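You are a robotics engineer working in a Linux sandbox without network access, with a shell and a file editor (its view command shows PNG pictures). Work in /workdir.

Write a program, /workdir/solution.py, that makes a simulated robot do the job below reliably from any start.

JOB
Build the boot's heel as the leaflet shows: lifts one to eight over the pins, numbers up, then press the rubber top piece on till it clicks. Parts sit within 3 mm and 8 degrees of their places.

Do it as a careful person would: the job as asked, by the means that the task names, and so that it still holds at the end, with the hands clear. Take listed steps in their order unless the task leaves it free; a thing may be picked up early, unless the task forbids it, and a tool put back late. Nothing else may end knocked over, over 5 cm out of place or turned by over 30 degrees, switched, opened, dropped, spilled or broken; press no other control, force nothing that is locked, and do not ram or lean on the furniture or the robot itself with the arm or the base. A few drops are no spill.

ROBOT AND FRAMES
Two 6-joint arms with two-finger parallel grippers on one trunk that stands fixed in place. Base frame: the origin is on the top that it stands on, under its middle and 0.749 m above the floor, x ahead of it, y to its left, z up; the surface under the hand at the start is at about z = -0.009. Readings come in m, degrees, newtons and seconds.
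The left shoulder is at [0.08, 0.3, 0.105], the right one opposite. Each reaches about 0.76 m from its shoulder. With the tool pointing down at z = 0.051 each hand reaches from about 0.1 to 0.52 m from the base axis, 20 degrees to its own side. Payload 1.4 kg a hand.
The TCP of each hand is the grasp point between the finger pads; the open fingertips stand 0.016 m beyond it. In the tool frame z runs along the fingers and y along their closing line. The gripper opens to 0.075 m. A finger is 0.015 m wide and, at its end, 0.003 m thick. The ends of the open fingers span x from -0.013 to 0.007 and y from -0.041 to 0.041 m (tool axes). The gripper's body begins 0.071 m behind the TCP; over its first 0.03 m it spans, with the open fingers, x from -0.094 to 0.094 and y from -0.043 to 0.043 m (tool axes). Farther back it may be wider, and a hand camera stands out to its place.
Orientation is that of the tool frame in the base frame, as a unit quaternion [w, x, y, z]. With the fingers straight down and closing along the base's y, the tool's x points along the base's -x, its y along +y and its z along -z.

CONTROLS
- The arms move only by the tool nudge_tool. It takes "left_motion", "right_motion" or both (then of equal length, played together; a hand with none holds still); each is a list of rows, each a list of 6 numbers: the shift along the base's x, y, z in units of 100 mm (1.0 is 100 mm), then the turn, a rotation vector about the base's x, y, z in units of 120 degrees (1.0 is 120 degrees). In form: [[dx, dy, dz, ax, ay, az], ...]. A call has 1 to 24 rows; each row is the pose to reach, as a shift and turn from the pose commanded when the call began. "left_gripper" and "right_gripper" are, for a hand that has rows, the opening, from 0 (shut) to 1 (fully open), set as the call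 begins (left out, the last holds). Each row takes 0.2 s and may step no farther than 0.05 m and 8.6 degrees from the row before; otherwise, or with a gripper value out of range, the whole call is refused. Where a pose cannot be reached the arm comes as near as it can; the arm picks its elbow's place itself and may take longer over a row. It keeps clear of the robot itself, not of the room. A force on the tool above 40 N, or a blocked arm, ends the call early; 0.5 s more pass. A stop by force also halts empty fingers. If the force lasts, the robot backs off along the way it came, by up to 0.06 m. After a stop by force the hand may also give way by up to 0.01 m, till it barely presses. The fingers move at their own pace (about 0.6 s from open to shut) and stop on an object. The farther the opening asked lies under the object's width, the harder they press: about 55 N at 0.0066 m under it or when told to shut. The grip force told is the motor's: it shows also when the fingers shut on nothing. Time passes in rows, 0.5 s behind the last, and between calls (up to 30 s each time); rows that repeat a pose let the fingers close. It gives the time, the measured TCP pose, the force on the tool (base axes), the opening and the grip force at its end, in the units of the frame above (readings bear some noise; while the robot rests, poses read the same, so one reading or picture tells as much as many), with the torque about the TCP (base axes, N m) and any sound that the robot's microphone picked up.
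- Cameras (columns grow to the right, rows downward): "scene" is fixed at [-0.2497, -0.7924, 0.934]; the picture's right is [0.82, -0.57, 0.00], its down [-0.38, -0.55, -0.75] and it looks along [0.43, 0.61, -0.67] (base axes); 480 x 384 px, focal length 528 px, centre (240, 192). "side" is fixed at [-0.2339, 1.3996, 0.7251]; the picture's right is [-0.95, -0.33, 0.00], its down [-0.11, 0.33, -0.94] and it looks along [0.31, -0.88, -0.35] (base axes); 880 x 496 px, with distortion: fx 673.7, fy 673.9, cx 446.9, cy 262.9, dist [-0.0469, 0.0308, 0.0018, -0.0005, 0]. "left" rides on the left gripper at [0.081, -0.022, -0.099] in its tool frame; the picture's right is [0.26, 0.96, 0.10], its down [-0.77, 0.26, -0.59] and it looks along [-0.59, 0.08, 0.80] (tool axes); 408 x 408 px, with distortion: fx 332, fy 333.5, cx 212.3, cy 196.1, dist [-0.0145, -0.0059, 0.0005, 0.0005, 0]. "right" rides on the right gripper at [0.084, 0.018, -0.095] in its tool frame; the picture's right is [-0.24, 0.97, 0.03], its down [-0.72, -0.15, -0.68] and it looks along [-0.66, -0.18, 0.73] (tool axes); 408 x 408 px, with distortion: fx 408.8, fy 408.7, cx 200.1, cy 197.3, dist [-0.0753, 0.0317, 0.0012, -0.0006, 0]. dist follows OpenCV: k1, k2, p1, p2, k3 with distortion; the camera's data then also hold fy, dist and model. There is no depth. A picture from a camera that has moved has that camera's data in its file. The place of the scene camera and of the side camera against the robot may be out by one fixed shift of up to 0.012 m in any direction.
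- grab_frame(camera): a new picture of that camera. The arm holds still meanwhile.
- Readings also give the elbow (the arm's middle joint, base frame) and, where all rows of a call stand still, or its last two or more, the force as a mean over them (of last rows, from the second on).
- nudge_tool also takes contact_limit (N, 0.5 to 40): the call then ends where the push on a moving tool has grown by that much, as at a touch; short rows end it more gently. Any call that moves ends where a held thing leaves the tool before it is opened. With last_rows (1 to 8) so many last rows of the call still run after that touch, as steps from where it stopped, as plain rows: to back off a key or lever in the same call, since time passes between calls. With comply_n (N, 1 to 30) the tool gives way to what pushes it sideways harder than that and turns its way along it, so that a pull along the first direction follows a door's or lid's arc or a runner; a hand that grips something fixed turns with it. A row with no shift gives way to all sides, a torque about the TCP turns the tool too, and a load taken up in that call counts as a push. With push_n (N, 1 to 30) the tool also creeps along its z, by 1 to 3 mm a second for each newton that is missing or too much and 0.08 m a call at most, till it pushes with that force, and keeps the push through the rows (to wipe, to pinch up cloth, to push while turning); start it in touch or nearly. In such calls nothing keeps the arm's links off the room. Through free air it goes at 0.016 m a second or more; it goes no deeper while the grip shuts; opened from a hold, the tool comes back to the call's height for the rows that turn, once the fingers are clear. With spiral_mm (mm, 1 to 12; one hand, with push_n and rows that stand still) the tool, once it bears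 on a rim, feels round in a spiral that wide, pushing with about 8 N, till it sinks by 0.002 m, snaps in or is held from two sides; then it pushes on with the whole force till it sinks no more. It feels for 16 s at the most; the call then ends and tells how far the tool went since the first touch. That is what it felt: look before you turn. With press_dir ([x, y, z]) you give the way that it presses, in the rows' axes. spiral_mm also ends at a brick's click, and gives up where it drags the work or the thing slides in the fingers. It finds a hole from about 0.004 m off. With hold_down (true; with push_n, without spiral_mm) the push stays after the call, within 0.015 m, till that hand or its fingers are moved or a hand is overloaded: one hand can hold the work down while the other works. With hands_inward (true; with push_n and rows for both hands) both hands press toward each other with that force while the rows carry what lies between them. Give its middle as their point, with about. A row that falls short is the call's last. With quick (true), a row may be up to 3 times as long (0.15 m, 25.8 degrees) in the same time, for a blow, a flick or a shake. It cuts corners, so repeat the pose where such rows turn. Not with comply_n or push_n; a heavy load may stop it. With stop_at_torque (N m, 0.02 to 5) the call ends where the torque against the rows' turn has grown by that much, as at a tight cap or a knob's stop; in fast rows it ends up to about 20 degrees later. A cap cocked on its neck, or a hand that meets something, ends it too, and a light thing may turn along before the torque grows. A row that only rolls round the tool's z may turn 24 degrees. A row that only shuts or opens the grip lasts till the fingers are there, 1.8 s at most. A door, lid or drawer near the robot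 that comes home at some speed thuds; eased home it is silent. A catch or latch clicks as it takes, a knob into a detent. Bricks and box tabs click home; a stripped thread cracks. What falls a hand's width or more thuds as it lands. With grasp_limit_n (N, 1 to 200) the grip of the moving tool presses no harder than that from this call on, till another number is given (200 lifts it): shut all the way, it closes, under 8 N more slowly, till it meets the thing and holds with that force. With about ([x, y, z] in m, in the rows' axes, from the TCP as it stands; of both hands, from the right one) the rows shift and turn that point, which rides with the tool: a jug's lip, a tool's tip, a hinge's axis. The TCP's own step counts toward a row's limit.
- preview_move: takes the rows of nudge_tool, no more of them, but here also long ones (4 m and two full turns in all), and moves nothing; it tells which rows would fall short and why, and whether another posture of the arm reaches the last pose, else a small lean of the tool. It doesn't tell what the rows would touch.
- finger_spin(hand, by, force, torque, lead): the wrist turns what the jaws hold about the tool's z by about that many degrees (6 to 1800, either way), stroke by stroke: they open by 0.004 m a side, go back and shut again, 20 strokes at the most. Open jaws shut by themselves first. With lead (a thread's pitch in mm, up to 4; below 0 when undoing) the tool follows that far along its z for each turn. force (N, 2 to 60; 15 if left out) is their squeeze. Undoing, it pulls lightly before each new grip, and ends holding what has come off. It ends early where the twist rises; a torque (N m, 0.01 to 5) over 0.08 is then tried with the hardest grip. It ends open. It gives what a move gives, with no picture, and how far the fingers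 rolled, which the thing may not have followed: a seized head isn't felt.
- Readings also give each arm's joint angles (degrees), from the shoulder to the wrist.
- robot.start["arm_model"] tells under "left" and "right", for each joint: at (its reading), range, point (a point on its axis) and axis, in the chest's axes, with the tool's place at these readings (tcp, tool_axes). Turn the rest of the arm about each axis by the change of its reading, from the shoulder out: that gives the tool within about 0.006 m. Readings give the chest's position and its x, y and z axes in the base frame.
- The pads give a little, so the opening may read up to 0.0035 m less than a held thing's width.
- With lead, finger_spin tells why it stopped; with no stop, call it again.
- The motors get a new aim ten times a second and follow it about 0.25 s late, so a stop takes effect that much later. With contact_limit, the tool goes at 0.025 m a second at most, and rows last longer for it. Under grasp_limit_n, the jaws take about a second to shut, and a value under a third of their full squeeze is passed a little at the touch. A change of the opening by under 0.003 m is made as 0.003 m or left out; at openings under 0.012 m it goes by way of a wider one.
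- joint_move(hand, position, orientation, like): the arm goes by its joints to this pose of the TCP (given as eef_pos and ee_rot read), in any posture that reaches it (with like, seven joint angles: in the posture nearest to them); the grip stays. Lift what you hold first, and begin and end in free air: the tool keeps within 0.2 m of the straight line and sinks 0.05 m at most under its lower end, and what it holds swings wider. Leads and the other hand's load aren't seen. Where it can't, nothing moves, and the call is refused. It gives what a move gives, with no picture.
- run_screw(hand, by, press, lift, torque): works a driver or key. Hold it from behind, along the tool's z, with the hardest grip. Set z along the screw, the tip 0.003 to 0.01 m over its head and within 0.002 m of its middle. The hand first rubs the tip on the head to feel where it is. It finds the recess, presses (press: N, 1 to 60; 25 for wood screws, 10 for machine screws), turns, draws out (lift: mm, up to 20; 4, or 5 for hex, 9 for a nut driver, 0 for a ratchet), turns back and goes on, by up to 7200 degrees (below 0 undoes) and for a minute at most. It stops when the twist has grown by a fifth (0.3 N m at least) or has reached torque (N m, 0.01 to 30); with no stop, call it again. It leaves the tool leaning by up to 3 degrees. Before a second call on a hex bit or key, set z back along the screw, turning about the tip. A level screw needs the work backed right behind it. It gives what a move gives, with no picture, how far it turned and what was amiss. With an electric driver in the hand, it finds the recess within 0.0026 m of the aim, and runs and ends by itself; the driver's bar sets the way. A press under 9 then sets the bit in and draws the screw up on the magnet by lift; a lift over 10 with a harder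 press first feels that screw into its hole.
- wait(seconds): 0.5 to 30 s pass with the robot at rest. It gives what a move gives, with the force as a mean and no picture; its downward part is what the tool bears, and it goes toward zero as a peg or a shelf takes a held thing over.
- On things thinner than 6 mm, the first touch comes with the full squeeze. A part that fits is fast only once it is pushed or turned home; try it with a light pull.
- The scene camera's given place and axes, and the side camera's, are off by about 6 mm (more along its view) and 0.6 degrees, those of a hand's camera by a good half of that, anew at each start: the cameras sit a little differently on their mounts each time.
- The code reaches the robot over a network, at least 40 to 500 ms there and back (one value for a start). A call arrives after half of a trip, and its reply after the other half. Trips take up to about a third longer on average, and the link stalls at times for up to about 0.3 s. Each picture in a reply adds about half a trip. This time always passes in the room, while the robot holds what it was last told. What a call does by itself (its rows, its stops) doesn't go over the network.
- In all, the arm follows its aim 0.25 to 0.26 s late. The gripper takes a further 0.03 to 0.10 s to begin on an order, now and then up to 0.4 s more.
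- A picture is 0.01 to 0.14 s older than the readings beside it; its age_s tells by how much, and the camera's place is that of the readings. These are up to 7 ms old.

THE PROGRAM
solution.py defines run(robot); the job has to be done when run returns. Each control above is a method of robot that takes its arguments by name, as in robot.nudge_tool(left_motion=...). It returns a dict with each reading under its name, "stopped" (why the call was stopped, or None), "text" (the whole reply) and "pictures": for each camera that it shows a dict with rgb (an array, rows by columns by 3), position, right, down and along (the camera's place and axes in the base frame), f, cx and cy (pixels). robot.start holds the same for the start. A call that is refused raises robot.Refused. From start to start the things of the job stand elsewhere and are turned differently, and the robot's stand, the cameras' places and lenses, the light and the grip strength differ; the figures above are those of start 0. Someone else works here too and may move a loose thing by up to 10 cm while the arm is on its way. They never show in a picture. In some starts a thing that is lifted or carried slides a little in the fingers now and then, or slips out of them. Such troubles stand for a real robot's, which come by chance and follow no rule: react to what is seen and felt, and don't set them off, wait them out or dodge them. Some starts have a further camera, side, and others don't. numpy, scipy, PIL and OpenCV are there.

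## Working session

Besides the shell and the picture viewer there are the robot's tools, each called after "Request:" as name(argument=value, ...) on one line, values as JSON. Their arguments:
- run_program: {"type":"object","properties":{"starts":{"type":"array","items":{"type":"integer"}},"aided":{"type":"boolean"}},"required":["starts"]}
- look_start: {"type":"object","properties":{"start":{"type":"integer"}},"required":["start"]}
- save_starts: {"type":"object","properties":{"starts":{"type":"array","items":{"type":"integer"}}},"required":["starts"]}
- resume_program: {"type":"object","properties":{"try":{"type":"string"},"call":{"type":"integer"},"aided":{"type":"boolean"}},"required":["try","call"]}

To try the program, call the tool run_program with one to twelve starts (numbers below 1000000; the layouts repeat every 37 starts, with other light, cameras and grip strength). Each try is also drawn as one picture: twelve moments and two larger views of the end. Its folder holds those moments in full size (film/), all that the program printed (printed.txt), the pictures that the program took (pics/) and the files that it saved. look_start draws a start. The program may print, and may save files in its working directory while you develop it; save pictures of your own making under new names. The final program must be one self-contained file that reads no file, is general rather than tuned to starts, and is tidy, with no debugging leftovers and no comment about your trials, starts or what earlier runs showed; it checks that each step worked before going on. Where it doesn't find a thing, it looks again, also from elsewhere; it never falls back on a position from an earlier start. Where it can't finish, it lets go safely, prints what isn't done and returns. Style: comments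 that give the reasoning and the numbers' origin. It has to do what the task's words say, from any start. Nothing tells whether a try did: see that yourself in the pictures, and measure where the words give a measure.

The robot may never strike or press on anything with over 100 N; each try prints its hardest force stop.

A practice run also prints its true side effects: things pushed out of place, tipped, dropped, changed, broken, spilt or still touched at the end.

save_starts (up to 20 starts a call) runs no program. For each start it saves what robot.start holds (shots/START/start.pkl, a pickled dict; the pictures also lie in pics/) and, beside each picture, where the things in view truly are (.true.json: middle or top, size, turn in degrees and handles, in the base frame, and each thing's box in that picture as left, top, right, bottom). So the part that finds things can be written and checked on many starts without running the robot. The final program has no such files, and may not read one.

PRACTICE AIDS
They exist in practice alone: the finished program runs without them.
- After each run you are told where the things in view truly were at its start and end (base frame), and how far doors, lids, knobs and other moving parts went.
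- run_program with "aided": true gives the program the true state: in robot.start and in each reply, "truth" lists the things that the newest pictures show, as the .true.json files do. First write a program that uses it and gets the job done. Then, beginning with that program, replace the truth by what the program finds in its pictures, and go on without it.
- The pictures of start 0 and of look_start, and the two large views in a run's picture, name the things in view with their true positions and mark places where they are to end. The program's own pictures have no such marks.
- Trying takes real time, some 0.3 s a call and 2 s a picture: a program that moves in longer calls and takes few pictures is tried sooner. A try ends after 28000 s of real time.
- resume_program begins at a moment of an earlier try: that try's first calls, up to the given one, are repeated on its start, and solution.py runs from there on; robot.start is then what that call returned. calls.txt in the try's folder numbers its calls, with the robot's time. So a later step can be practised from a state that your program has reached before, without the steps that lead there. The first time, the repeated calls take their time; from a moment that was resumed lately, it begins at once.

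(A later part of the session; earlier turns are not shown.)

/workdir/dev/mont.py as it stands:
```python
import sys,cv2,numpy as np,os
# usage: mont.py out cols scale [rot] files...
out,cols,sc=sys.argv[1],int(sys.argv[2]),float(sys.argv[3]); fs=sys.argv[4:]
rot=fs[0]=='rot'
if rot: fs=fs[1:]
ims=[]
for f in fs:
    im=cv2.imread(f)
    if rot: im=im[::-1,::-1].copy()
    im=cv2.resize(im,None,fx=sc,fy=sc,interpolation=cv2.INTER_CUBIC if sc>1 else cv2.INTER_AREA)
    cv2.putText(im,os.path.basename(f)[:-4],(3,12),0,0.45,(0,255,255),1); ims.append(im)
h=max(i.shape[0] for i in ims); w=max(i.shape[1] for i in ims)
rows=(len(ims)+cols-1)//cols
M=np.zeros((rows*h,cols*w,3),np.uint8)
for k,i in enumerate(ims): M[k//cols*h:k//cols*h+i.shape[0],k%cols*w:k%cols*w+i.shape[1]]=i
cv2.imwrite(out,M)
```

View /workdir/pics/a.png

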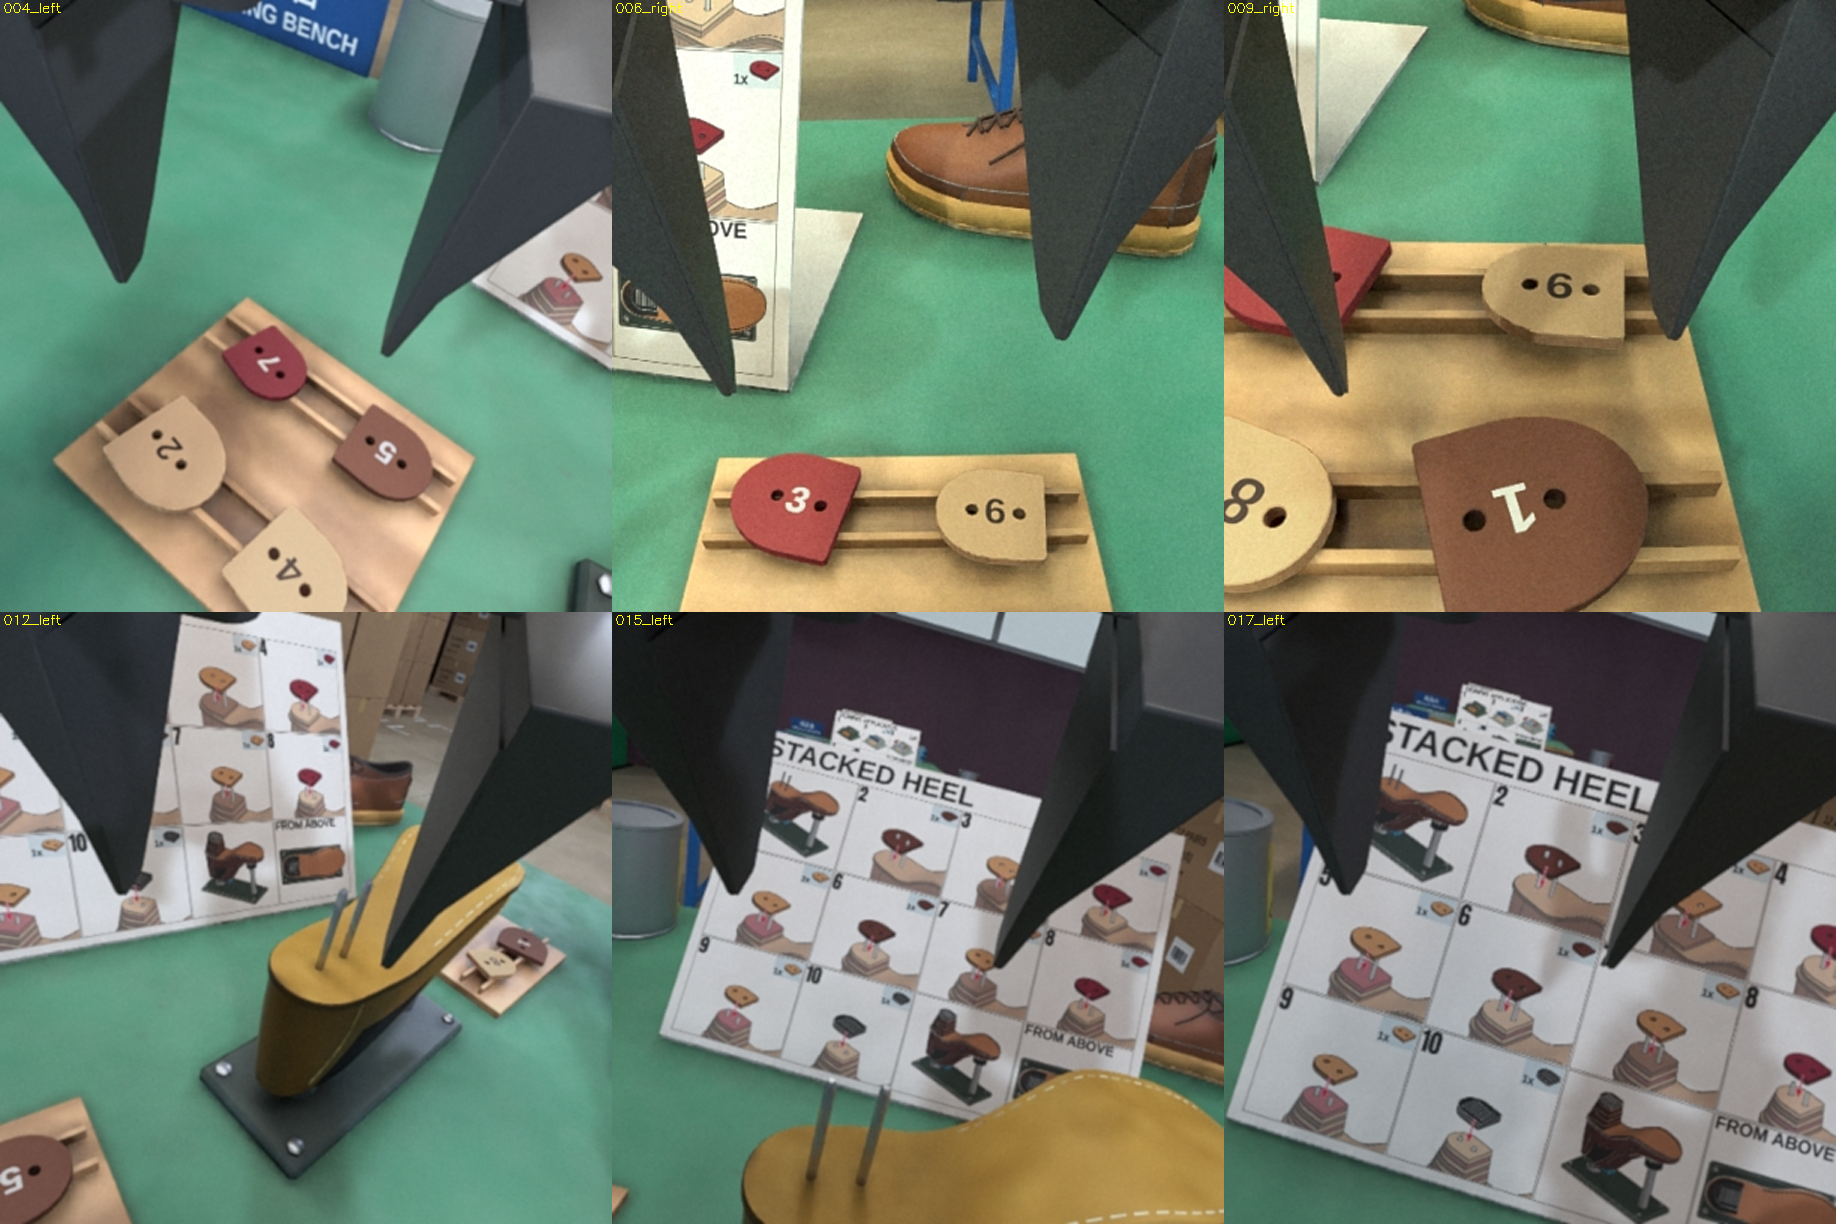

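```bash
cd /workdir; df -h . | tail -1; pip list 2>/dev/null | head -40; which gcc g++ cc
cat > dev/kin.py <<'E'
import numpy as np
import cv2
from scipy.spatial.transform import Rotation

UP = np.array([0.0, 0.0, 1.0])
DOWN_TOOL = np.diag([-1.0, 1.0, -1.0])

def rot(vector):
    return cv2.Rodrigues(np.asarray(vector, float))[0]

def rotvec(matrix):
    return Rotation.from_matrix(matrix).as_rotvec()

def pose(rotation=np.eye(3), place=(0, 0, 0)):
    out = np.eye(4)
    out[:3, :3], out[:3, 3] = rotation, place
    return out

def inv(frame):
    return pose(frame[:3, :3].T, -frame[:3, :3].T @ frame[:3, 3])

def apply(frame, points):
    return np.asarray(points) @ frame[:3, :3].T + frame[:3, 3]

def unit(v):
    return v / np.linalg.norm(v, axis=-1, keepdims=True)

REAL = [0, 1, 3, 4, 5, 6]

class Chain:
    def __init__(self, start, hand):
        model = start["arm_model"][hand]
        chest = pose(np.array(start["chest axes"]).T, start["chest position"])
        self.at = np.radians(model["at"])[REAL]
        self.low, self.high = np.radians(model["range"])[REAL].T
        self.points = apply(chest, np.array(model["point"])[REAL])
        self.axes = unit(np.array(model["axis"])[REAL] @ chest[:3, :3].T)
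        self.tool = read_tool(start, hand)

    def links(self, q):
        frame, out = np.eye(4), []
        for point, axis, turn in zip(self.points, self.axes, q - self.at):
            r = rot(axis * turn)
            frame = frame @ pose(r, point - r @ point)
            out.append(frame)
        return out

    def fk(self, q):
        return self.links(q)[-1] @ self.tool

    def jacobian(self, q):
        links = np.array(self.links(q))
        tool = links[-1] @ self.tool
        axes = np.einsum("nij,nj->ni", links[:, :3, :3], self.axes)
        points = np.einsum("nij,nj->ni", links[:, :3, :3], self.points) + links[:, :3, 3]
        return tool, np.vstack([np.cross(axes, tool[:3, 3] - points).T, axes.T])

    def ik(self, goal, seed=None):
        q = self.at.copy() if seed is None else seed.copy()
        for _ in range(60):
            tool, jac = self.jacobian(q)
            miss = np.r_[goal[:3, 3] - tool[:3, 3], rotvec(goal[:3, :3] @ tool[:3, :3].T)]
            if np.abs(miss).max() < 2e-5:
                return q
            step = np.linalg.solve(jac.T @ jac + 1e-5 * np.eye(6), jac.T @ miss)
            q = np.clip(q + step * min(1, 0.4 / np.abs(step).max()), self.low, self.high)
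        return None

    def slack(self, q):
        return np.degrees(np.minimum(q - self.low, self.high - q))

def read_tool(reply, hand):
    w, x, y, z = reply[hand + "_ee_rot"]
    return pose(Rotation.from_quat([x, y, z, w]).as_matrix(), reply[hand + "_eef_pos"])

def read_joints(reply, hand):
    return np.radians(reply[hand + "_joint angles"])[REAL]

def camera_pose(p):
    u, _, vt = np.linalg.svd(np.array([p["right"], p["down"], p["along"]], float).T)
    return pose(u @ vt, p["position"])
E
cat > dev/logw.py <<'E'

import pickle as _pk, time as _tm
class Logged:
    def __init__(s, robot):
        s._r=robot; s.start=robot.start; s.Refused=robot.Refused; s.log=[('start',{},s._strip(robot.start))]
    def _strip(s,r):
        r=dict(r); r['pictures']={c:{k:v for k,v in p.items() if k!='rgb'} for c,p in r.get('pictures',{}).items()}; return r
    def __getattr__(s,n):
        f=getattr(s._r,n)
        def g(**k):
            try: r=f(**k)
            except s.Refused as e:
                s.log.append((n,k,'refused: '+str(e))); raise
            s.log.append((n,k,s._strip(r))); return r
        return g
    def note(s,*a): s.log.append(('note',a,None))
    def save(s): _pk.dump(s.log,open('log.pkl','wb'))
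def run(robot):
    r=Logged(robot)
    try: main(r)
    finally: r.save()
E
cat > dev/e1.py <<'E'
def quat(R):
    q=Rotation.from_matrix(R).as_quat(); return [q[3],q[0],q[1],q[2]]
def main(robot):
    st=robot.start
    rng=np.random.default_rng(1)
    tr=st['truth']; tr=tr['things'] if isinstance(tr,dict) else tr
    boards=sorted([t['centre'] for t in tr if t['name']=='ribbed board'],key=lambda c:-c[1])
    for h,b in zip(('left','right'),boards):
        ch=Chain(st,h); X=inv(ch.tool)@camera_pose(st['pictures'][h])
        q=ch.at.copy(); cmd=ch.tool.copy()
        def go(q2):
            nonlocal q,cmd
            a,c=ch.fk(q),ch.fk(q2)
            n=int(max(np.linalg.norm(a[:3,3]-c[:3,3])/0.025,np.abs(q2-q).sum()/0.2,np.abs(q2-q).max()/0.09))+1
            P=[ch.fk(q+(q2-q)*(i+1)/n) for i in range(n)]; P+=[P[-1]]*2
            for i in range(0,len(P),24):
                rows=[list(np.r_[(p[:3,3]-cmd[:3,3])*10,rotvec(p[:3,:3]@cmd[:3,:3].T)/np.radians(120)]) for p in P[i:i+24]]
                r=robot.nudge_tool(**{h+'_motion':rows}); cmd=P[i:i+24][-1]
                if r['stopped']: print(r['stopped'])
            q=q2; robot.note('cmd',h,cmd,q2)
        n=0
        while n<26:
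            az=np.arctan2(b[1]-ch.points[0][1],b[0]-0.06)
            R=rot([0,0,az])@rot([rng.uniform(-.6,.6),rng.uniform(-.4,.5),0])@rot([0,0,rng.uniform(-1.9,1.9)])@DOWN_TOOL
            Rc=R@X[:3,:3]; d=Rc@unit(np.array([0,-0.2,1]))
            if d[2]>-0.75: continue
            c=np.array(b)+[0,0,0.014]-d*rng.uniform(0.2,0.3)
            T=pose(Rc,c)@inv(X)
            if T[2,3]<0.08 or c[2]<0.21 or abs(T[1,3]-b[1])>0.07: continue
            q2=ch.ik(T)
            if q2 is None or ch.slack(q2).min()<4: continue
            go(q2); robot.grab_frame(camera=h); n+=1
            if n in (5,):
                for j in range(6):
                    for s in (1,-1):
                        dq=np.zeros(6); dq[j]=s*0.06
                        go(q2+dq); go(q2); robot.grab_frame(camera=h)
        go(ch.at)
E
cat dev/kin.py dev/e1.py dev/logw.py > solution.py
python3 - <<'E'
import sys; sys.path.insert(0,'/workdir/dev')
from kin import *
import pickle
np.set_printoptions(precision=3,suppress=True,linewidth=160)
for s in range(0,37,3):
    st=pickle.load(open(f'/workdir/shots/{s}/start.pkl','rb'))
    o=[]
    for h in ('left','right'):
        ch=Chain(st,h); X=inv(ch.tool)@camera_pose(st['pictures'][h]); o+=[X[:3,3],X[:3,2]]
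    print(s,*o)
E
```

```text
/dev/vda        252G  1.6G   80G   2% /
0 [ 0.082 -0.022 -0.1  ] [-0.59   0.076  0.804] [ 0.085  0.018 -0.095] [-0.655 -0.184  0.733]
3 [ 0.079 -0.019 -0.094] [-0.702  0.092  0.706] [ 0.082  0.012 -0.096] [-0.624 -0.113  0.773]
6 [ 0.077 -0.022 -0.098] [-0.634  0.125  0.763] [ 0.084  0.02  -0.096] [-0.584 -0.072  0.808]
9 [ 0.079 -0.019 -0.096] [-0.68   0.158  0.716] [ 0.085  0.014 -0.099] [-0.586 -0.098  0.804]
12 [ 0.084 -0.011 -0.097] [-0.658  0.18   0.731] [ 0.076  0.016 -0.095] [-0.678 -0.13   0.723]
15 [ 0.086 -0.019 -0.098] [-0.635  0.199  0.746] [ 0.076  0.011 -0.094] [-0.666 -0.079  0.742]
18 [ 0.083 -0.011 -0.095] [-0.669  0.21   0.714] [ 0.084  0.014 -0.098] [-0.678 -0.106  0.727]
21 [ 0.079 -0.011 -0.095] [-0.677  0.192  0.71 ] [ 0.076  0.022 -0.095] [-0.605 -0.18   0.775]
24 [ 0.079 -0.019 -0.096] [-0.677  0.202  0.708] [ 0.086  0.013 -0.098] [-0.647 -0.183  0.74 ]
27 [ 0.08  -0.022 -0.097] [-0.608  0.076  0.791] [ 0.086  0.016 -0.096] [-0.673 -0.128  0.728]
30 [ 0.087 -0.012 -0.1  ] [-0.652  0.169  0.739] [ 0.078  0.015 -0.095] [-0.662 -0.107  0.741]
33 [ 0.087 -0.012 -0.099] [-0.686  0.196  0.701] [ 0.081  0.023 -0.098] [-0.696 -0.114  0.709]
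36 [ 0.087 -0.015 -0.097] [-0.687  0.124  0.716] [ 0.077  0.022 -0.095] [-0.64  -0.176  0.748]which: no gcc in (/usr/local/sbin:/usr/local/bin:/usr/sbin:/usr/bin:/sbin:/bin)
which: no g++ in (/usr/local/sbin:/usr/local/bin:/usr/sbin:/usr/bin:/sbin:/bin)
which: no cc in (/usr/local/sbin:/usr/local/bin:/usr/sbin:/usr/bin:/sbin:/bin)
```

Request:
run_program(starts=[0,2,4], aided=true)

```text
start 0: the program ran to its end; ended at 347 s after 188 calls; force stops 0; side effects: none; picture: runs/005_start0/film.png
truly, at the start (base frame, m): heel lift middle [0.218, -0.31, 0.011], turned 93.0 degrees; heel lift middle [0.338, 0.285, 0.011], turned 59.0 degrees; heel lift middle [0.321, -0.249, 0.011], turned -119.0 degrees; heel lift middle [0.303, 0.211, 0.011], turned 60.0 degrees; heel lift middle [0.378, 0.176, 0.011], turned 69.0 degrees; heel lift middle [0.293, -0.335, 0.011], turned -110.0 degrees; heel lift middle [0.411, 0.256, 0.011], turned 55.0 degrees; heel lift middle [0.234, -0.238, 0.011], turned 54.0 degrees; rubber top piece middle [0.153, 0.173, -0.004], turned 57.0 degrees; ribbed board middle [0.362, 0.234, 0.0], turned -111.0 degrees; ribbed board middle [0.265, -0.286, 0.0], turned -103.0 degrees; sneaker middle [0.55, -0.458, 0.038], turned 57.0 degrees; heel leaflet middle [0.568, -0.099, 0.122], turned -113.0 degrees; sealed cement tin middle [0.795, 0.199, 0.058], turned 54.0 degrees
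truly, at the end (base frame, m): heel lift middle [0.218, -0.31, 0.011], turned 93.0 degrees; heel lift middle [0.338, 0.285, 0.011], turned 59.0 degrees; heel lift middle [0.321, -0.249, 0.011], turned -119.0 degrees; heel lift middle [0.303, 0.211, 0.011], turned 60.0 degrees; heel lift middle [0.378, 0.176, 0.011], turned 69.0 degrees; heel lift middle [0.293, -0.335, 0.011], turned -110.0 degrees; heel lift middle [0.411, 0.256, 0.011], turned 55.0 degrees; heel lift middle [0.234, -0.238, 0.011], turned 54.0 degrees; rubber top piece middle [0.153, 0.173, -0.004], turned 57.0 degrees; ribbed board middle [0.362, 0.234, 0.0], turned -111.0 degrees; ribbed board middle [0.265, -0.286, 0.0], turned -103.0 degrees; sneaker middle [0.55, -0.458, 0.038], turned 57.0 degrees; heel leaflet middle [0.568, -0.099, 0.122], turned -113.0 degrees; sealed cement tin middle [0.795, 0.199, 0.058], turned 54.0 degrees

start 2: the program ran to its end; ended at 303 s after 187 calls; force stops 0; side effects: none; picture: runs/005_start2/film.png
truly, at the start (base frame, m): heel lift middle [0.277, -0.361, 0.016], turned 67.0 degrees; heel lift middle [0.262, 0.243, 0.016], turned -97.0 degrees; heel lift middle [0.354, 0.154, 0.016], turned -102.0 degrees; heel lift middle [0.394, -0.31, 0.016], turned -103.0 degrees; heel lift middle [0.269, 0.154, 0.016], turned -85.0 degrees; heel lift middle [0.352, -0.396, 0.016], turned 63.0 degrees; heel lift middle [0.312, -0.282, 0.016], turned -114.0 degrees; heel lift middle [0.35, 0.238, 0.016], turned -94.0 degrees; rubber top piece middle [0.324, 0.428, 0.002], turned -57.0 degrees; ribbed board middle [0.334, -0.341, 0.005], turned -112.0 degrees; ribbed board middle [0.309, 0.194, 0.005], turned -87.0 degrees; sealed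 cement tin middle [0.677, 0.241, 0.067], turned 45.0 degrees; heel leaflet middle [0.624, -0.104, 0.129], turned -87.0 degrees; sneaker middle [0.633, -0.525, 0.047], turned 86.0 degrees
truly, at the end (base frame, m): heel lift middle [0.277, -0.361, 0.016], turned 67.0 degrees; heel lift middle [0.262, 0.243, 0.016], turned -97.0 degrees; heel lift middle [0.354, 0.154, 0.016], turned -102.0 degrees; heel lift middle [0.394, -0.31, 0.016], turned -103.0 degrees; heel lift middle [0.269, 0.154, 0.016], turned -85.0 degrees; heel lift middle [0.352, -0.396, 0.016], turned 63.0 degrees; heel lift middle [0.312, -0.282, 0.016], turned -114.0 degrees; heel lift middle [0.35, 0.238, 0.016], turned -94.0 degrees; rubber top piece middle [0.324, 0.428, 0.002], turned -57.0 degrees; ribbed board middle [0.334, -0.341, 0.005], turned -112.0 degrees; ribbed board middle [0.309, 0.194, 0.005], turned -87.0 degrees; sealed cement tin middle [0.677, 0.241, 0.067], turned 45.0 degrees; heel leaflet middle [0.624, -0.104, 0.129], turned -87.0 degrees; sneaker middle [0.633, -0.525, 0.047], turned 86.0 degrees

start 4: the program ran to its end; ended at 309 s after 187 calls; force stops 0; side effects: none; picture: runs/005_start4/film.png
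truly, at the start (base frame, m): heel lift middle [0.302, -0.307, 0.011], turned -105.0 degrees; heel lift middle [0.268, 0.232, 0.011], turned 89.0 degrees; heel lift middle [0.36, 0.153, 0.011], turned -55.0 degrees; heel lift middle [0.386, -0.342, 0.011], turned -108.0 degrees; heel lift middle [0.331, -0.224, 0.011], turned -101.0 degrees; heel lift middle [0.418, -0.256, 0.011], turned 58.0 degrees; heel lift middle [0.269, 0.147, 0.011], turned -75.0 degrees; heel lift middle [0.353, 0.233, 0.011], turned 95.0 degrees; rubber top piece middle [0.467, 0.349, -0.004], turned -3.0 degrees; ribbed board middle [0.36, -0.284, 0.0], turned -111.0 degrees; ribbed board middle [0.314, 0.187, 0.0], turned -88.0 degrees; sneaker middle [0.584, -0.517, 0.042], turned 61.0 degrees; heel leaflet middle [0.665, -0.081, 0.119], turned -88.0 degrees; sealed cement tin middle [0.76, 0.269, 0.056], turned -32.0 degrees
truly, at the end (base frame, m): heel lift middle [0.302, -0.307, 0.011], turned -105.0 degrees; heel lift middle [0.268, 0.232, 0.011], turned 89.0 degrees; heel lift middle [0.36, 0.153, 0.011], turned -55.0 degrees; heel lift middle [0.386, -0.342, 0.011], turned -108.0 degrees; heel lift middle [0.331, -0.224, 0.011], turned -101.0 degrees; heel lift middle [0.418, -0.256, 0.011], turned 58.0 degrees; heel lift middle [0.269, 0.147, 0.011], turned -75.0 degrees; heel lift middle [0.353, 0.233, 0.011], turned 95.0 degrees; rubber top piece middle [0.467, 0.349, -0.004], turned -3.0 degrees; ribbed board middle [0.36, -0.284, 0.0], turned -111.0 degrees; ribbed board middle [0.314, 0.187, 0.0], turned -88.0 degrees; sneaker middle [0.584, -0.517, 0.042], turned 61.0 degrees; heel leaflet middle [0.665, -0.081, 0.119], turned -88.0 degrees; sealed cement tin middle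 [0.76, 0.269, 0.056], turned -32.0 degrees
```

```bash
cd /workdir; ls runs/005_start0 runs/005_start0/pics | head -24 | tr '\n' ' '; python3 dev/mont.py pics/a.png 4 1 rot $(for s in 0 2 4; do ls runs/005_start$s/pics/*.png | sed -n '6p;26p;46p;70p'; done)
```

```text
runs/005_start0: calls.txt film film.png log.pkl pics printed.txt solution.py  runs/005_start0/pics: 000_left.json 000_left.png 000_right.json 000_right.png 000_scene.json 000_scene.png 000_side.json 000_side.png 002_left.json 002_left.png 005_left.json 005_left.png 007_left.json 007_left.png 
```

View /workdir/pics/a.png

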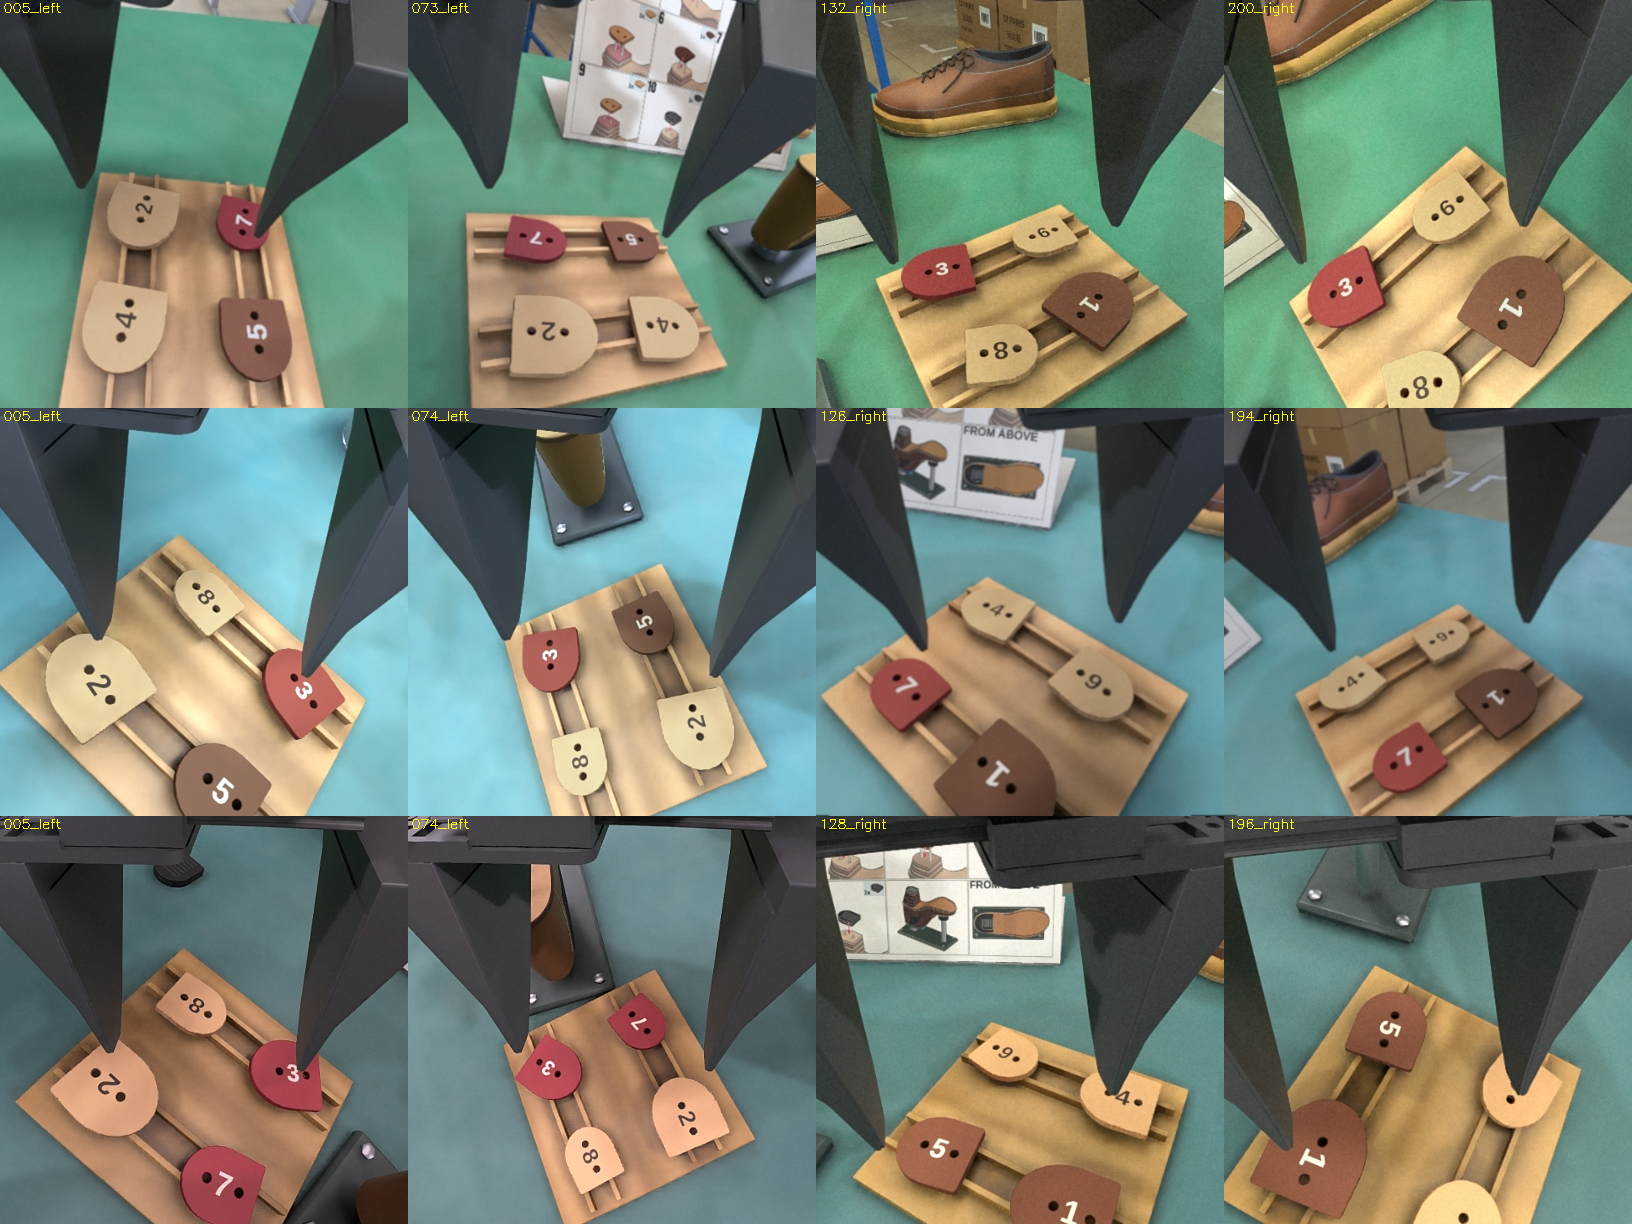

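```bash
cd /workdir; cat > dev/util.py <<'E'
import pickle,glob,cv2,numpy as np,os,re
np.set_printoptions(precision=2,suppress=True,linewidth=170)
def load(run,pics=True):
    log=pickle.load(open(f'{run}/log.pkl','rb'))
    fs=sorted(glob.glob(f'{run}/pics/*.png'),key=lambda f:int(os.path.basename(f).split('_')[0]))
    later=[f for f in fs if not os.path.basename(f).startswith('000_')]; k=0
    for n,a,r in log:
        if isinstance(r,dict):
            for c,p in r['pictures'].items():
                if n=='start': f=f'{run}/pics/000_{c}.png'
                else:
                    f=later[k] if k<len(later) else None; k+=1
                p['file']=f
                if pics and f: p['rgb']=cv2.imread(f)[...,::-1].copy()
    return log
def tile(ims,cols,out=None):
    h=max(i.shape[0] for i in ims); w=max(i.shape[1] for i in ims); rows=(len(ims)+cols-1)//cols
    M=np.zeros((rows*h,cols*w,3),np.uint8)
    for k,i in enumerate(ims):
        if i.ndim==2: i=np.dstack([i]*3)
        M[k//cols*h:k//cols*h+i.shape[0],k%cols*w:k%cols*w+i.shape[1]]=np.clip(i,0,255)
    if out: cv2.imwrite(out,M[...,::-1])
    return M
E
cat > dev/ba.py <<'E'
from kin import *; from util import *
from scipy.optimize import least_squares
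from scipy import ndimage as ni
import sys
def proj(p,C,P):
    c=apply(inv(C),P); x,y=c[...,0]/c[...,2],c[...,1]/c[...,2]; k=p['dist']; r=x*x+y*y; g=1+k[0]*r+k[1]*r*r
    return np.stack([p['f']*(x*g+2*k[2]*x*y+k[3]*(r+2*x*x))+p['cx'],p['fy']*(y*g+k[2]*(r+2*y*y)+2*k[3]*x*y)+p['cy']],-1)-0.5
def rect(p,C,F,half,res):
    g=np.arange(-half,half+1e-9,res); X,Y=np.meshgrid(g,-g); P=apply(F,np.dstack([X,Y,0*X]))
    uv=proj(p,C,P).astype(np.float32)
    return cv2.remap(p['rgb'],uv[...,0],uv[...,1],cv2.INTER_CUBIC),P
def process(run):
    log=load(run); st=log[0][2]; tr=st['truth']; tr=tr['things'] if isinstance(tr,dict) else tr
    lifts=[t for t in tr if t['name']=='heel lift']; z=lifts[0]['foot_top_z'][1]; out={}
    for h in ('left','right'):
        b=sorted([t['centre'] for t in tr if t['name']=='ribbed board'],key=lambda c:-c[1])[h=='right']
        ids=[i for i,t in enumerate(lifts) if np.linalg.norm(np.array(t['centre'])-b)<0.12]
        H=np.array([[lifts[i]['centre'][0]+s*0.009*np.cos(np.radians(lifts[i]['yaw'])),lifts[i]['centre'][1]+s*0.009*np.sin(np.radians(lifts[i]['yaw'])),z] for i in ids for s in(-1,1)])
        V=[]
        for n,a,r in log:
            if n=='nudge_tool': last=r
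            if n=='note': cmd=a
            if n=='grab_frame' and a['camera']==h:
                p=r['pictures'][h]; C=camera_pose(p)
                im,P=rect(p,C,pose(place=[b[0],b[1],z]),0.12,0.0005)
                g=np.log(im[...,0]+15.).astype(np.float32)
                ring=np.min([ni.shift(cv2.GaussianBlur(g,(0,0),1),(7*np.sin(t),7*np.cos(t)),order=0) for t in np.arange(12)*np.pi/6],0)
                d=cv2.GaussianBlur(ring-cv2.GaussianBlur(g,(0,0),2.5),(0,0),1.5)
                pk=np.argwhere((d==ni.maximum_filter(d,9))&(d>0.1)); B=[]
                for y,x in pk:
                    im2,P2=rect(p,C,pose(place=P[y,x]),0.004,0.0001); v=im2[...,0].astype(float); rr=np.linalg.norm(P2-P[y,x],axis=2)
                    th=(np.median(v[rr<0.0015])+np.median(v[(rr>0.0032)&(rr<0.004)]))/2
                    m=(v<th)&(rr<0.0035); ar=np.sqrt(m.sum()/np.pi)*0.1
                    if 1.8<ar<3.0 and np.linalg.cond(np.cov(P2[m][:,:2].T))<1.7: B.append(P2[m].mean(0))
                B=np.array(B); best=None
                if len(B)<6: V.append(None); continue
                for i in range(8):
                    for j in range(len(B)):
                        if np.linalg.norm(B[j]-H[i])>0.04: continue
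                        D=np.linalg.norm((H+B[j]-H[i])[:,None]-B,axis=2); s=np.minimum(D.min(1),0.008).sum()
                        if best is None or s<best[0]: best=(s,D.argmin(1),D.min(1)<0.007)
                ok=best[2]
                V.append(dict(p=p,C=C,idx=np.where(ok)[0],uv=proj(p,C,B[best[1][ok]]),q=read_joints(last,h),T=read_tool(last,h),cmd=cmd,F=last[h+'_wrist_force']) if ok.sum()>=6 else None)
        W=[v for v in V if v]
        def un(x):
            Hh=H.copy(); Hh[:,:2]+=x[:16].reshape(8,2)
            return Hh,[pose(rot(e[:3])@v['C'][:3,:3],v['C'][:3,3]+e[3:]) for v,e in zip(W,x[16:].reshape(-1,6))]
        def f(x):
            Hh,Cs=un(x)
            return np.concatenate([(proj(v['p'],C,Hh[v['idx']])-v['uv']).ravel()/0.2 for v,C in zip(W,Cs)]+[x[:16]/0.001])
        s=least_squares(f,np.zeros(16+6*len(W)),x_scale=0.01,max_nfev=15); s=least_squares(f,s.x,loss='cauchy',x_scale=0.01,max_nfev=40)
        Hh,Cs=un(s.x)
        for v,C in zip(W,Cs): v['Ct']=C; v['res']=np.abs(proj(v['p'],C,Hh[v['idx']])-v['uv']).max()
        print(run,h,len(W),'med res px',np.median(np.abs(s.fun))*0.2,'spacing',np.linalg.norm(Hh[::2]-Hh[1::2],axis=1)*1000,'L1',lifts[0]['size'])
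        out[h]=dict(V=V,H=Hh,ids=ids,st=st)
    return out
if __name__=='__main__':
    pickle.dump({r:process(r) for r in sys.argv[1:]},open('/tmp/ba.pkl','wb'))
E
cd dev; export OMP_NUM_THREADS=1; time python3 ba.py ../runs/005_start{0,2,4}
cat > /tmp/t.py <<'E'
import sys; sys.path.insert(0,'/workdir/dev')
from ba import *
D=pickle.load(open('/tmp/ba.pkl','rb')); ims={}
for ri,(r,o) in enumerate(D.items()):
    for h,d in o.items():
        for k,i in enumerate(d['ids']):
            a,b=d['H'][2*k:2*k+2]; F=pose(rot([0,0,np.arctan2(*(b-a)[1::-1])]),(a+b)/2)
            ims[ri,i]=np.median([rect(v['p'],v['Ct'],F,0.035,0.00015)[0] for v in d['V'] if v and v['res']<1],0)
        if ri==0:
            print(h)
            for k,v in enumerate(d['V'][:24]):
                if v:
                    X=inv(v['T'])@v['C']; Tt=v['Ct']@inv(X)
                    print(k,np.degrees(v['q']).round(),'q-cmd',np.degrees(v['q']-v['cmd'][3]).round(1),'rot',np.degrees(rotvec(Tt[:3,:3]@v['T'][:3,:3].T)).round(1),'tcp',((Tt-v['T'])[:3,3]*1000).round(1),len(v['idx']),round(v['res'],1))
tile([ims[0,i] for i in range(8)],4,'/workdir/pics/a.png'); pickle.dump(ims,open('/workdir/dev/means.pkl','wb'))
E
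python3 /tmp/t.py
```

```text
../runs/005_start0 left 37 med res px 0.03302412354646833 spacing [20.86 20.88 20.91 20.87] L1 [0.056, 0.054, 0.006]
../runs/005_start0 right 37 med res px 0.029407573543949184 spacing [21.2  21.22 21.19 21.21] L1 [0.056, 0.054, 0.006]
../runs/005_start2 left 36 med res px 0.030857475583808025 spacing [20.19 20.19 20.2  20.2 ] L1 [0.055, 0.053, 0.006]
../runs/005_start2 right 6 med res px 0.028825398865342758 spacing [21.03 21.15 21.02 21.16] L1 [0.055, 0.053, 0.006]
../runs/005_start4 left 29 med res px 0.03674611667847216 spacing [20.38 20.35 20.35 20.34] L1 [0.059, 0.056, 0.006]
../runs/005_start4 right 24 med res px 0.03124970496670166 spacing [21.12 21.1  21.1  21.12] L1 [0.059, 0.056, 0.006]
left
0 [-4. 10. 96. 78. 78. 54.] q-cmd [ 0.1  1.  -0.7  0.7  0.5 -0.6] rot [-2.9  0.5  2.3] tcp [-0.5 -8.2  4.5] 8 0.1
1 [  8.   0. 105.  69.  92.  58.] q-cmd [-0.2  0.7 -0.5  0.4 -0.4 -0.3] rot [-2.6  1.2  2.2] tcp [-3.2 -7.5  1. ] 7 0.1
2 [-12.   6. 106.  68.  68.  30.] q-cmd [ 0.3 -0.4 -0.3  0.4  0.5  0.5] rot [-3.3  0.1  2.1] tcp [-1.6 -7.9  6.1] 8 0.1
3 [ 14.  -0.  93.  79.  92. -72.] q-cmd [-0.2  0.6  0.2 -0.2 -0.7  0.3] rot [-2.3  1.4  2.1] tcp [-5.4 -0.8 -3.9] 8 0.1
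4 [  9. -16. 113.  67.  90.  24.] q-cmd [ 0.   0.8 -0.8  0.9  0.3 -0.5] rot [-2.4  1.2  1.3] tcp [-6.4 -8.2 -1.4] 7 0.1
5 [ 10. -16. 113.  67.  90.  24.] q-cmd [ 0.3  0.5 -0.6  0.6  0.3 -0.2] rot [-2.4  1.2  1.2] tcp [-6.1 -8.5 -1.4] 7 0.0
6 [  9. -16. 113.  67.  90.  24.] q-cmd [-0.3  0.5 -0.6  0.6  0.3 -0.1] rot [-2.5  1.2  1.6] tcp [-5.8 -6.9 -1.1] 7 0.1
7 [  9. -16. 113.  66.  90.  24.] q-cmd [-0.3  0.7 -0.3  0.4  0.2 -0.2] rot [-2.5  1.2  1.6] tcp [-6.1 -7.3 -1.4] 7 0.1
8 [  9. -17. 114.  66.  90.  24.] q-cmd [-0.2 -0.2 -0.1  0.2  0.2 -0.2] rot [-2.5  1.2  1.5] tcp [-6.1 -7.5 -0.9] 7 0.1
9 [  9. -17. 114.  66.  90.  24.] q-cmd [-0.2 -0.   0.3  0.2  0.2 -0.1] rot [-2.4  1.2  1.5] tcp [-6.1 -7.8 -1.1] 7 0.1
10 [  9. -17. 113.  66.  90.  24.] q-cmd [ 0.  -0.1 -0.7  0.2  0.2  0. ] rot [-2.4  1.2  1.5] tcp [-5.9 -7.8 -0.9] 7 0.2
11 [  9. -17. 113.  67.  90.  24.] q-cmd [ 0.  -0.  -0.5  0.7  0.2  0. ] rot [-2.4  1.2  1.5] tcp [-6.1 -8.1 -1.1] 7 0.1
12 [  9. -17. 114.  65.  90.  24.] q-cmd [-0.2 -0.  -0.1 -0.7  0.1 -0.1] rot [-2.4  1.1  1.3] tcp [-6.1 -8.4 -1.4] 7 0.1
13 [ 10. -17. 114.  66.  91.  24.] q-cmd [ 0.1 -0.  -0.1 -0.6  0.8 -0.1] rot [-2.4  1.1  1.5] tcp [-5.9 -6.9 -1.2] 7 0.1
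14 [  9. -17. 114.  66.  90.  24.] q-cmd [-0.1  0.1 -0.1 -0.4 -0.7 -0.1] rot [-2.6  1.1  1.2] tcp [-6.1 -8.1 -1.2] 7 0.1
15 [  9. -17. 114.  66.  90.  24.] q-cmd [ 0.   0.1 -0.1 -0.3 -0.2  0.4] rot [-2.6  1.2  1.4] tcp [-5.9 -8.  -0.7] 7 0.1
16 [  9. -17. 114.  66.  90.  24.] q-cmd [-0.1  0.1 -0.1 -0.3 -0.1 -0.5] rot [-2.4  1.1  1.3] tcp [-6.2 -8.  -1.3] 7 0.1
17 [  14.   -3.  102.   72.   88. -105.] q-cmd [-0.1 -0.8  1.  -0.7  0.3  0.4] rot [-2.3  1.4  2. ] tcp [-3.1  0.9 -3.8] 7 0.1
18 [-12.  16.  92.  83.  70.  59.] q-cmd [ 0.3 -0.5  0.7 -0.8  0.6 -0.2] rot [-2.8 -0.1  2.7] tcp [ 2.8 -6.6  7.1] 6 0.1
19 [18.  4. 95. 80. 99. 55.] q-cmd [-0.1  0.7 -0.6  0.7 -0.5  0.7] rot [-2.1  1.5  2.5] tcp [-4.6 -7.3 -0.7] 7 0.0
20 [ 0.  9. 94. 78. 82. 24.] q-cmd [ 0.3 -0.8  0.8  0.5  0.7  0.5] rot [-2.7  0.8  2.3] tcp [-3.8 -7.7  2.9] 8 0.1
21 [ -2.   7.  94.  76.  74. -55.] q-cmd [ 0.2  0.7 -0.3  0.5  0.6  0.4] rot [-2.7  0.8  2.1] tcp [-5.1 -4.  -0.1] 7 0.1
22 [  9. -16. 121.  61.  90.  98.] q-cmd [-0.5  0.6 -0.6  0.6 -0.8 -0.8] rot [-2.5  1.1  1.6] tcp [-1.3 -7.6  0.5] 7 0.1
23 [13.  2. 98. 77. 94. 65.] q-cmd [-0.1 -0.6  0.8 -0.8 -0.5  0.7] rot [-2.4  1.2  2.4] tcp [-3.2 -7.7  0.7] 7 0.1
right
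0 [ 33.  -9. 118.  81. 107. -50.] q-cmd [-0.8  0.7 -0.8  0.5 -0.6 -0. ] rot [-0.1 -0.7  0.5] tcp [-1.7 -7.1  6. ] 8 0.1
1 [ 13. -21. 119.  79.  92.  -2.] q-cmd [ 0.5  0.5 -0.4  0.6  0.4 -0.3] rot [-0.5 -0.3  0.9] tcp [-9.2 -1.4  2.9] 7 0.1
2 [-23. -16. 115.  83.  68.  31.] q-cmd [ 0.2 -0.1  0.6 -0.7  0.5 -0.4] rot [-0.1 -0.   0.9] tcp [-2.8  6.3  5.7] 6 0.1
3 [ 25. -24. 115.  83.  96.  54.] q-cmd [-0.7  0.2  0.1 -0.5 -0.9 -0.9] rot [-0.7 -0.2  0.5] tcp [-7.8  4.6  1.9] 7 0.1
4 [-28. -29. 124.  78.  66.  49.] q-cmd [ 0.2  0.5 -0.3  0.5  0.5  0.3] rot [0.2 0.3 0.7] tcp [-2.   7.8  5.7] 7 0.1
5 [-27. -29. 124.  78.  66.  49.] q-cmd [ 0.4  0.4 -0.3  0.5  0.5  0.2] rot [0.1 0.2 0.8] tcp [-2.2  7.8  5.7] 7 0.1
6 [-28. -29. 124.  78.  66.  49.] q-cmd [-0.1  0.1 -0.3  0.4  0.5  0.2] rot [0.1 0.2 0.4] tcp [-1.9  7.1  5.3] 7 0.1
7 [-28. -29. 124.  78.  66.  49.] q-cmd [ 0.1  0.4 -0.3  0.4  0.3  0.2] rot [0.2 0.1 0.4] tcp [-2.2  6.7  5.5] 7 0.1
8 [-28. -30. 124.  78.  65.  49.] q-cmd [-0.  -0.2 -0.3  0.4  0.1 -0.1] rot [0.1 0.1 0.5] tcp [-2.   7.2  5.4] 7 0.1
9 [-28. -30. 125.  78.  65.  49.] q-cmd [-0.  -0.1  0.7  0.3  0.2  0.1] rot [0.1 0.2 0.5] tcp [-2.   7.1  5.2] 7 0.1
10 [-28. -30. 124.  78.  65.  49.] q-cmd [-0.2 -0.1 -0.4  0.3  0.2 -0. ] rot [0.2 0.3 0.7] tcp [-1.9  7.4  5.5] 7 0.2
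11 [-28. -30. 124.  78.  65.  49.] q-cmd [-0.2 -0.1 -0.4  1.   0.1 -0.1] rot [0.2 0.2 0.7] tcp [-2.2  7.3  5.8] 7 0.1
12 [-28. -30. 124.  77.  65.  49.] q-cmd [-0.1 -0.1 -0.4 -0.6  0.1 -0.1] rot [0.1 0.1 0.6] tcp [-1.9  7.5  5.2] 7 0.1
13 [-28. -29. 124.  77.  66.  49.] q-cmd [-0.1  0.1 -0.4 -0.5  0.5 -0. ] rot [0.2 0.3 0.6] tcp [-1.7  6.8  5.3] 7 0.1
14 [-28. -29. 124.  77.  64.  49.] q-cmd [-0.2  0.1 -0.3 -0.4 -0.7 -0.1] rot [0.1 0.3 0.7] tcp [-1.7  8.   5.6] 7 0.1
15 [-28. -29. 124.  77.  65.  49.] q-cmd [-0.2  0.1 -0.3 -0.3 -0.5  0.1] rot [0.3 0.3 0.7] tcp [-1.6  7.5  5.8] 7 0.0
16 [-28. -29. 124.  77.  65.  48.] q-cmd [-0.2  0.1 -0.3 -0.3 -0.3 -0.6] rot [0.2 0.2 0.7] tcp [-2.2  7.4  5.6] 7 0.1
18 [ 15.   4. 110.  81.  93. -49.] q-cmd [ 0.2 -0.4  0.5 -0.6  0.4 -0.5] rot [-0.  -0.7  0.9] tcp [-2.2 -5.3  5.2] 7 0.1
19 [ 58. -11. 126.  82. 120.  -7.] q-cmd [-0.4  0.3 -0.3 -0.9 -0.5 -0.7] rot [-0.2 -1.2  0.7] tcp [-4.9 -6.9  4.4] 8 0.1
20 [ 18.   2. 111.  82.  96. -62.] q-cmd [ 0.4 -0.6  0.9  0.1  0.4  0.5] rot [-0.2 -0.8  0.8] tcp [-0.7 -5.9  5.7] 7 0.1
21 [-27. -23. 128.  71.  65.  31.] q-cmd [ 0.4  0.2 -0.3  0.5  0.5 -0.3] rot [0.2 0.2 0.8] tcp [-3.6  7.4  4.7] 7 0.1
22 [-26. -10. 119.  80.  65. -24.] q-cmd [-0.1 -0.2  0.8 -0.8  0.1  0.5] rot [-0.  -0.3  0.4] tcp [-6.1  0.6  3.8] 7 0.1
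23 [-25. -13. 117.  81.  66.  27.] q-cmd [-0.4  0.5  0.7 -0.3 -0.4 -0.6] rot [-0.   0.2  0.6] tcp [-1.7  5.2  6.4] 6 0.1
real	0m38.831s
user	0m38.902s
sys	0m0.352s
```

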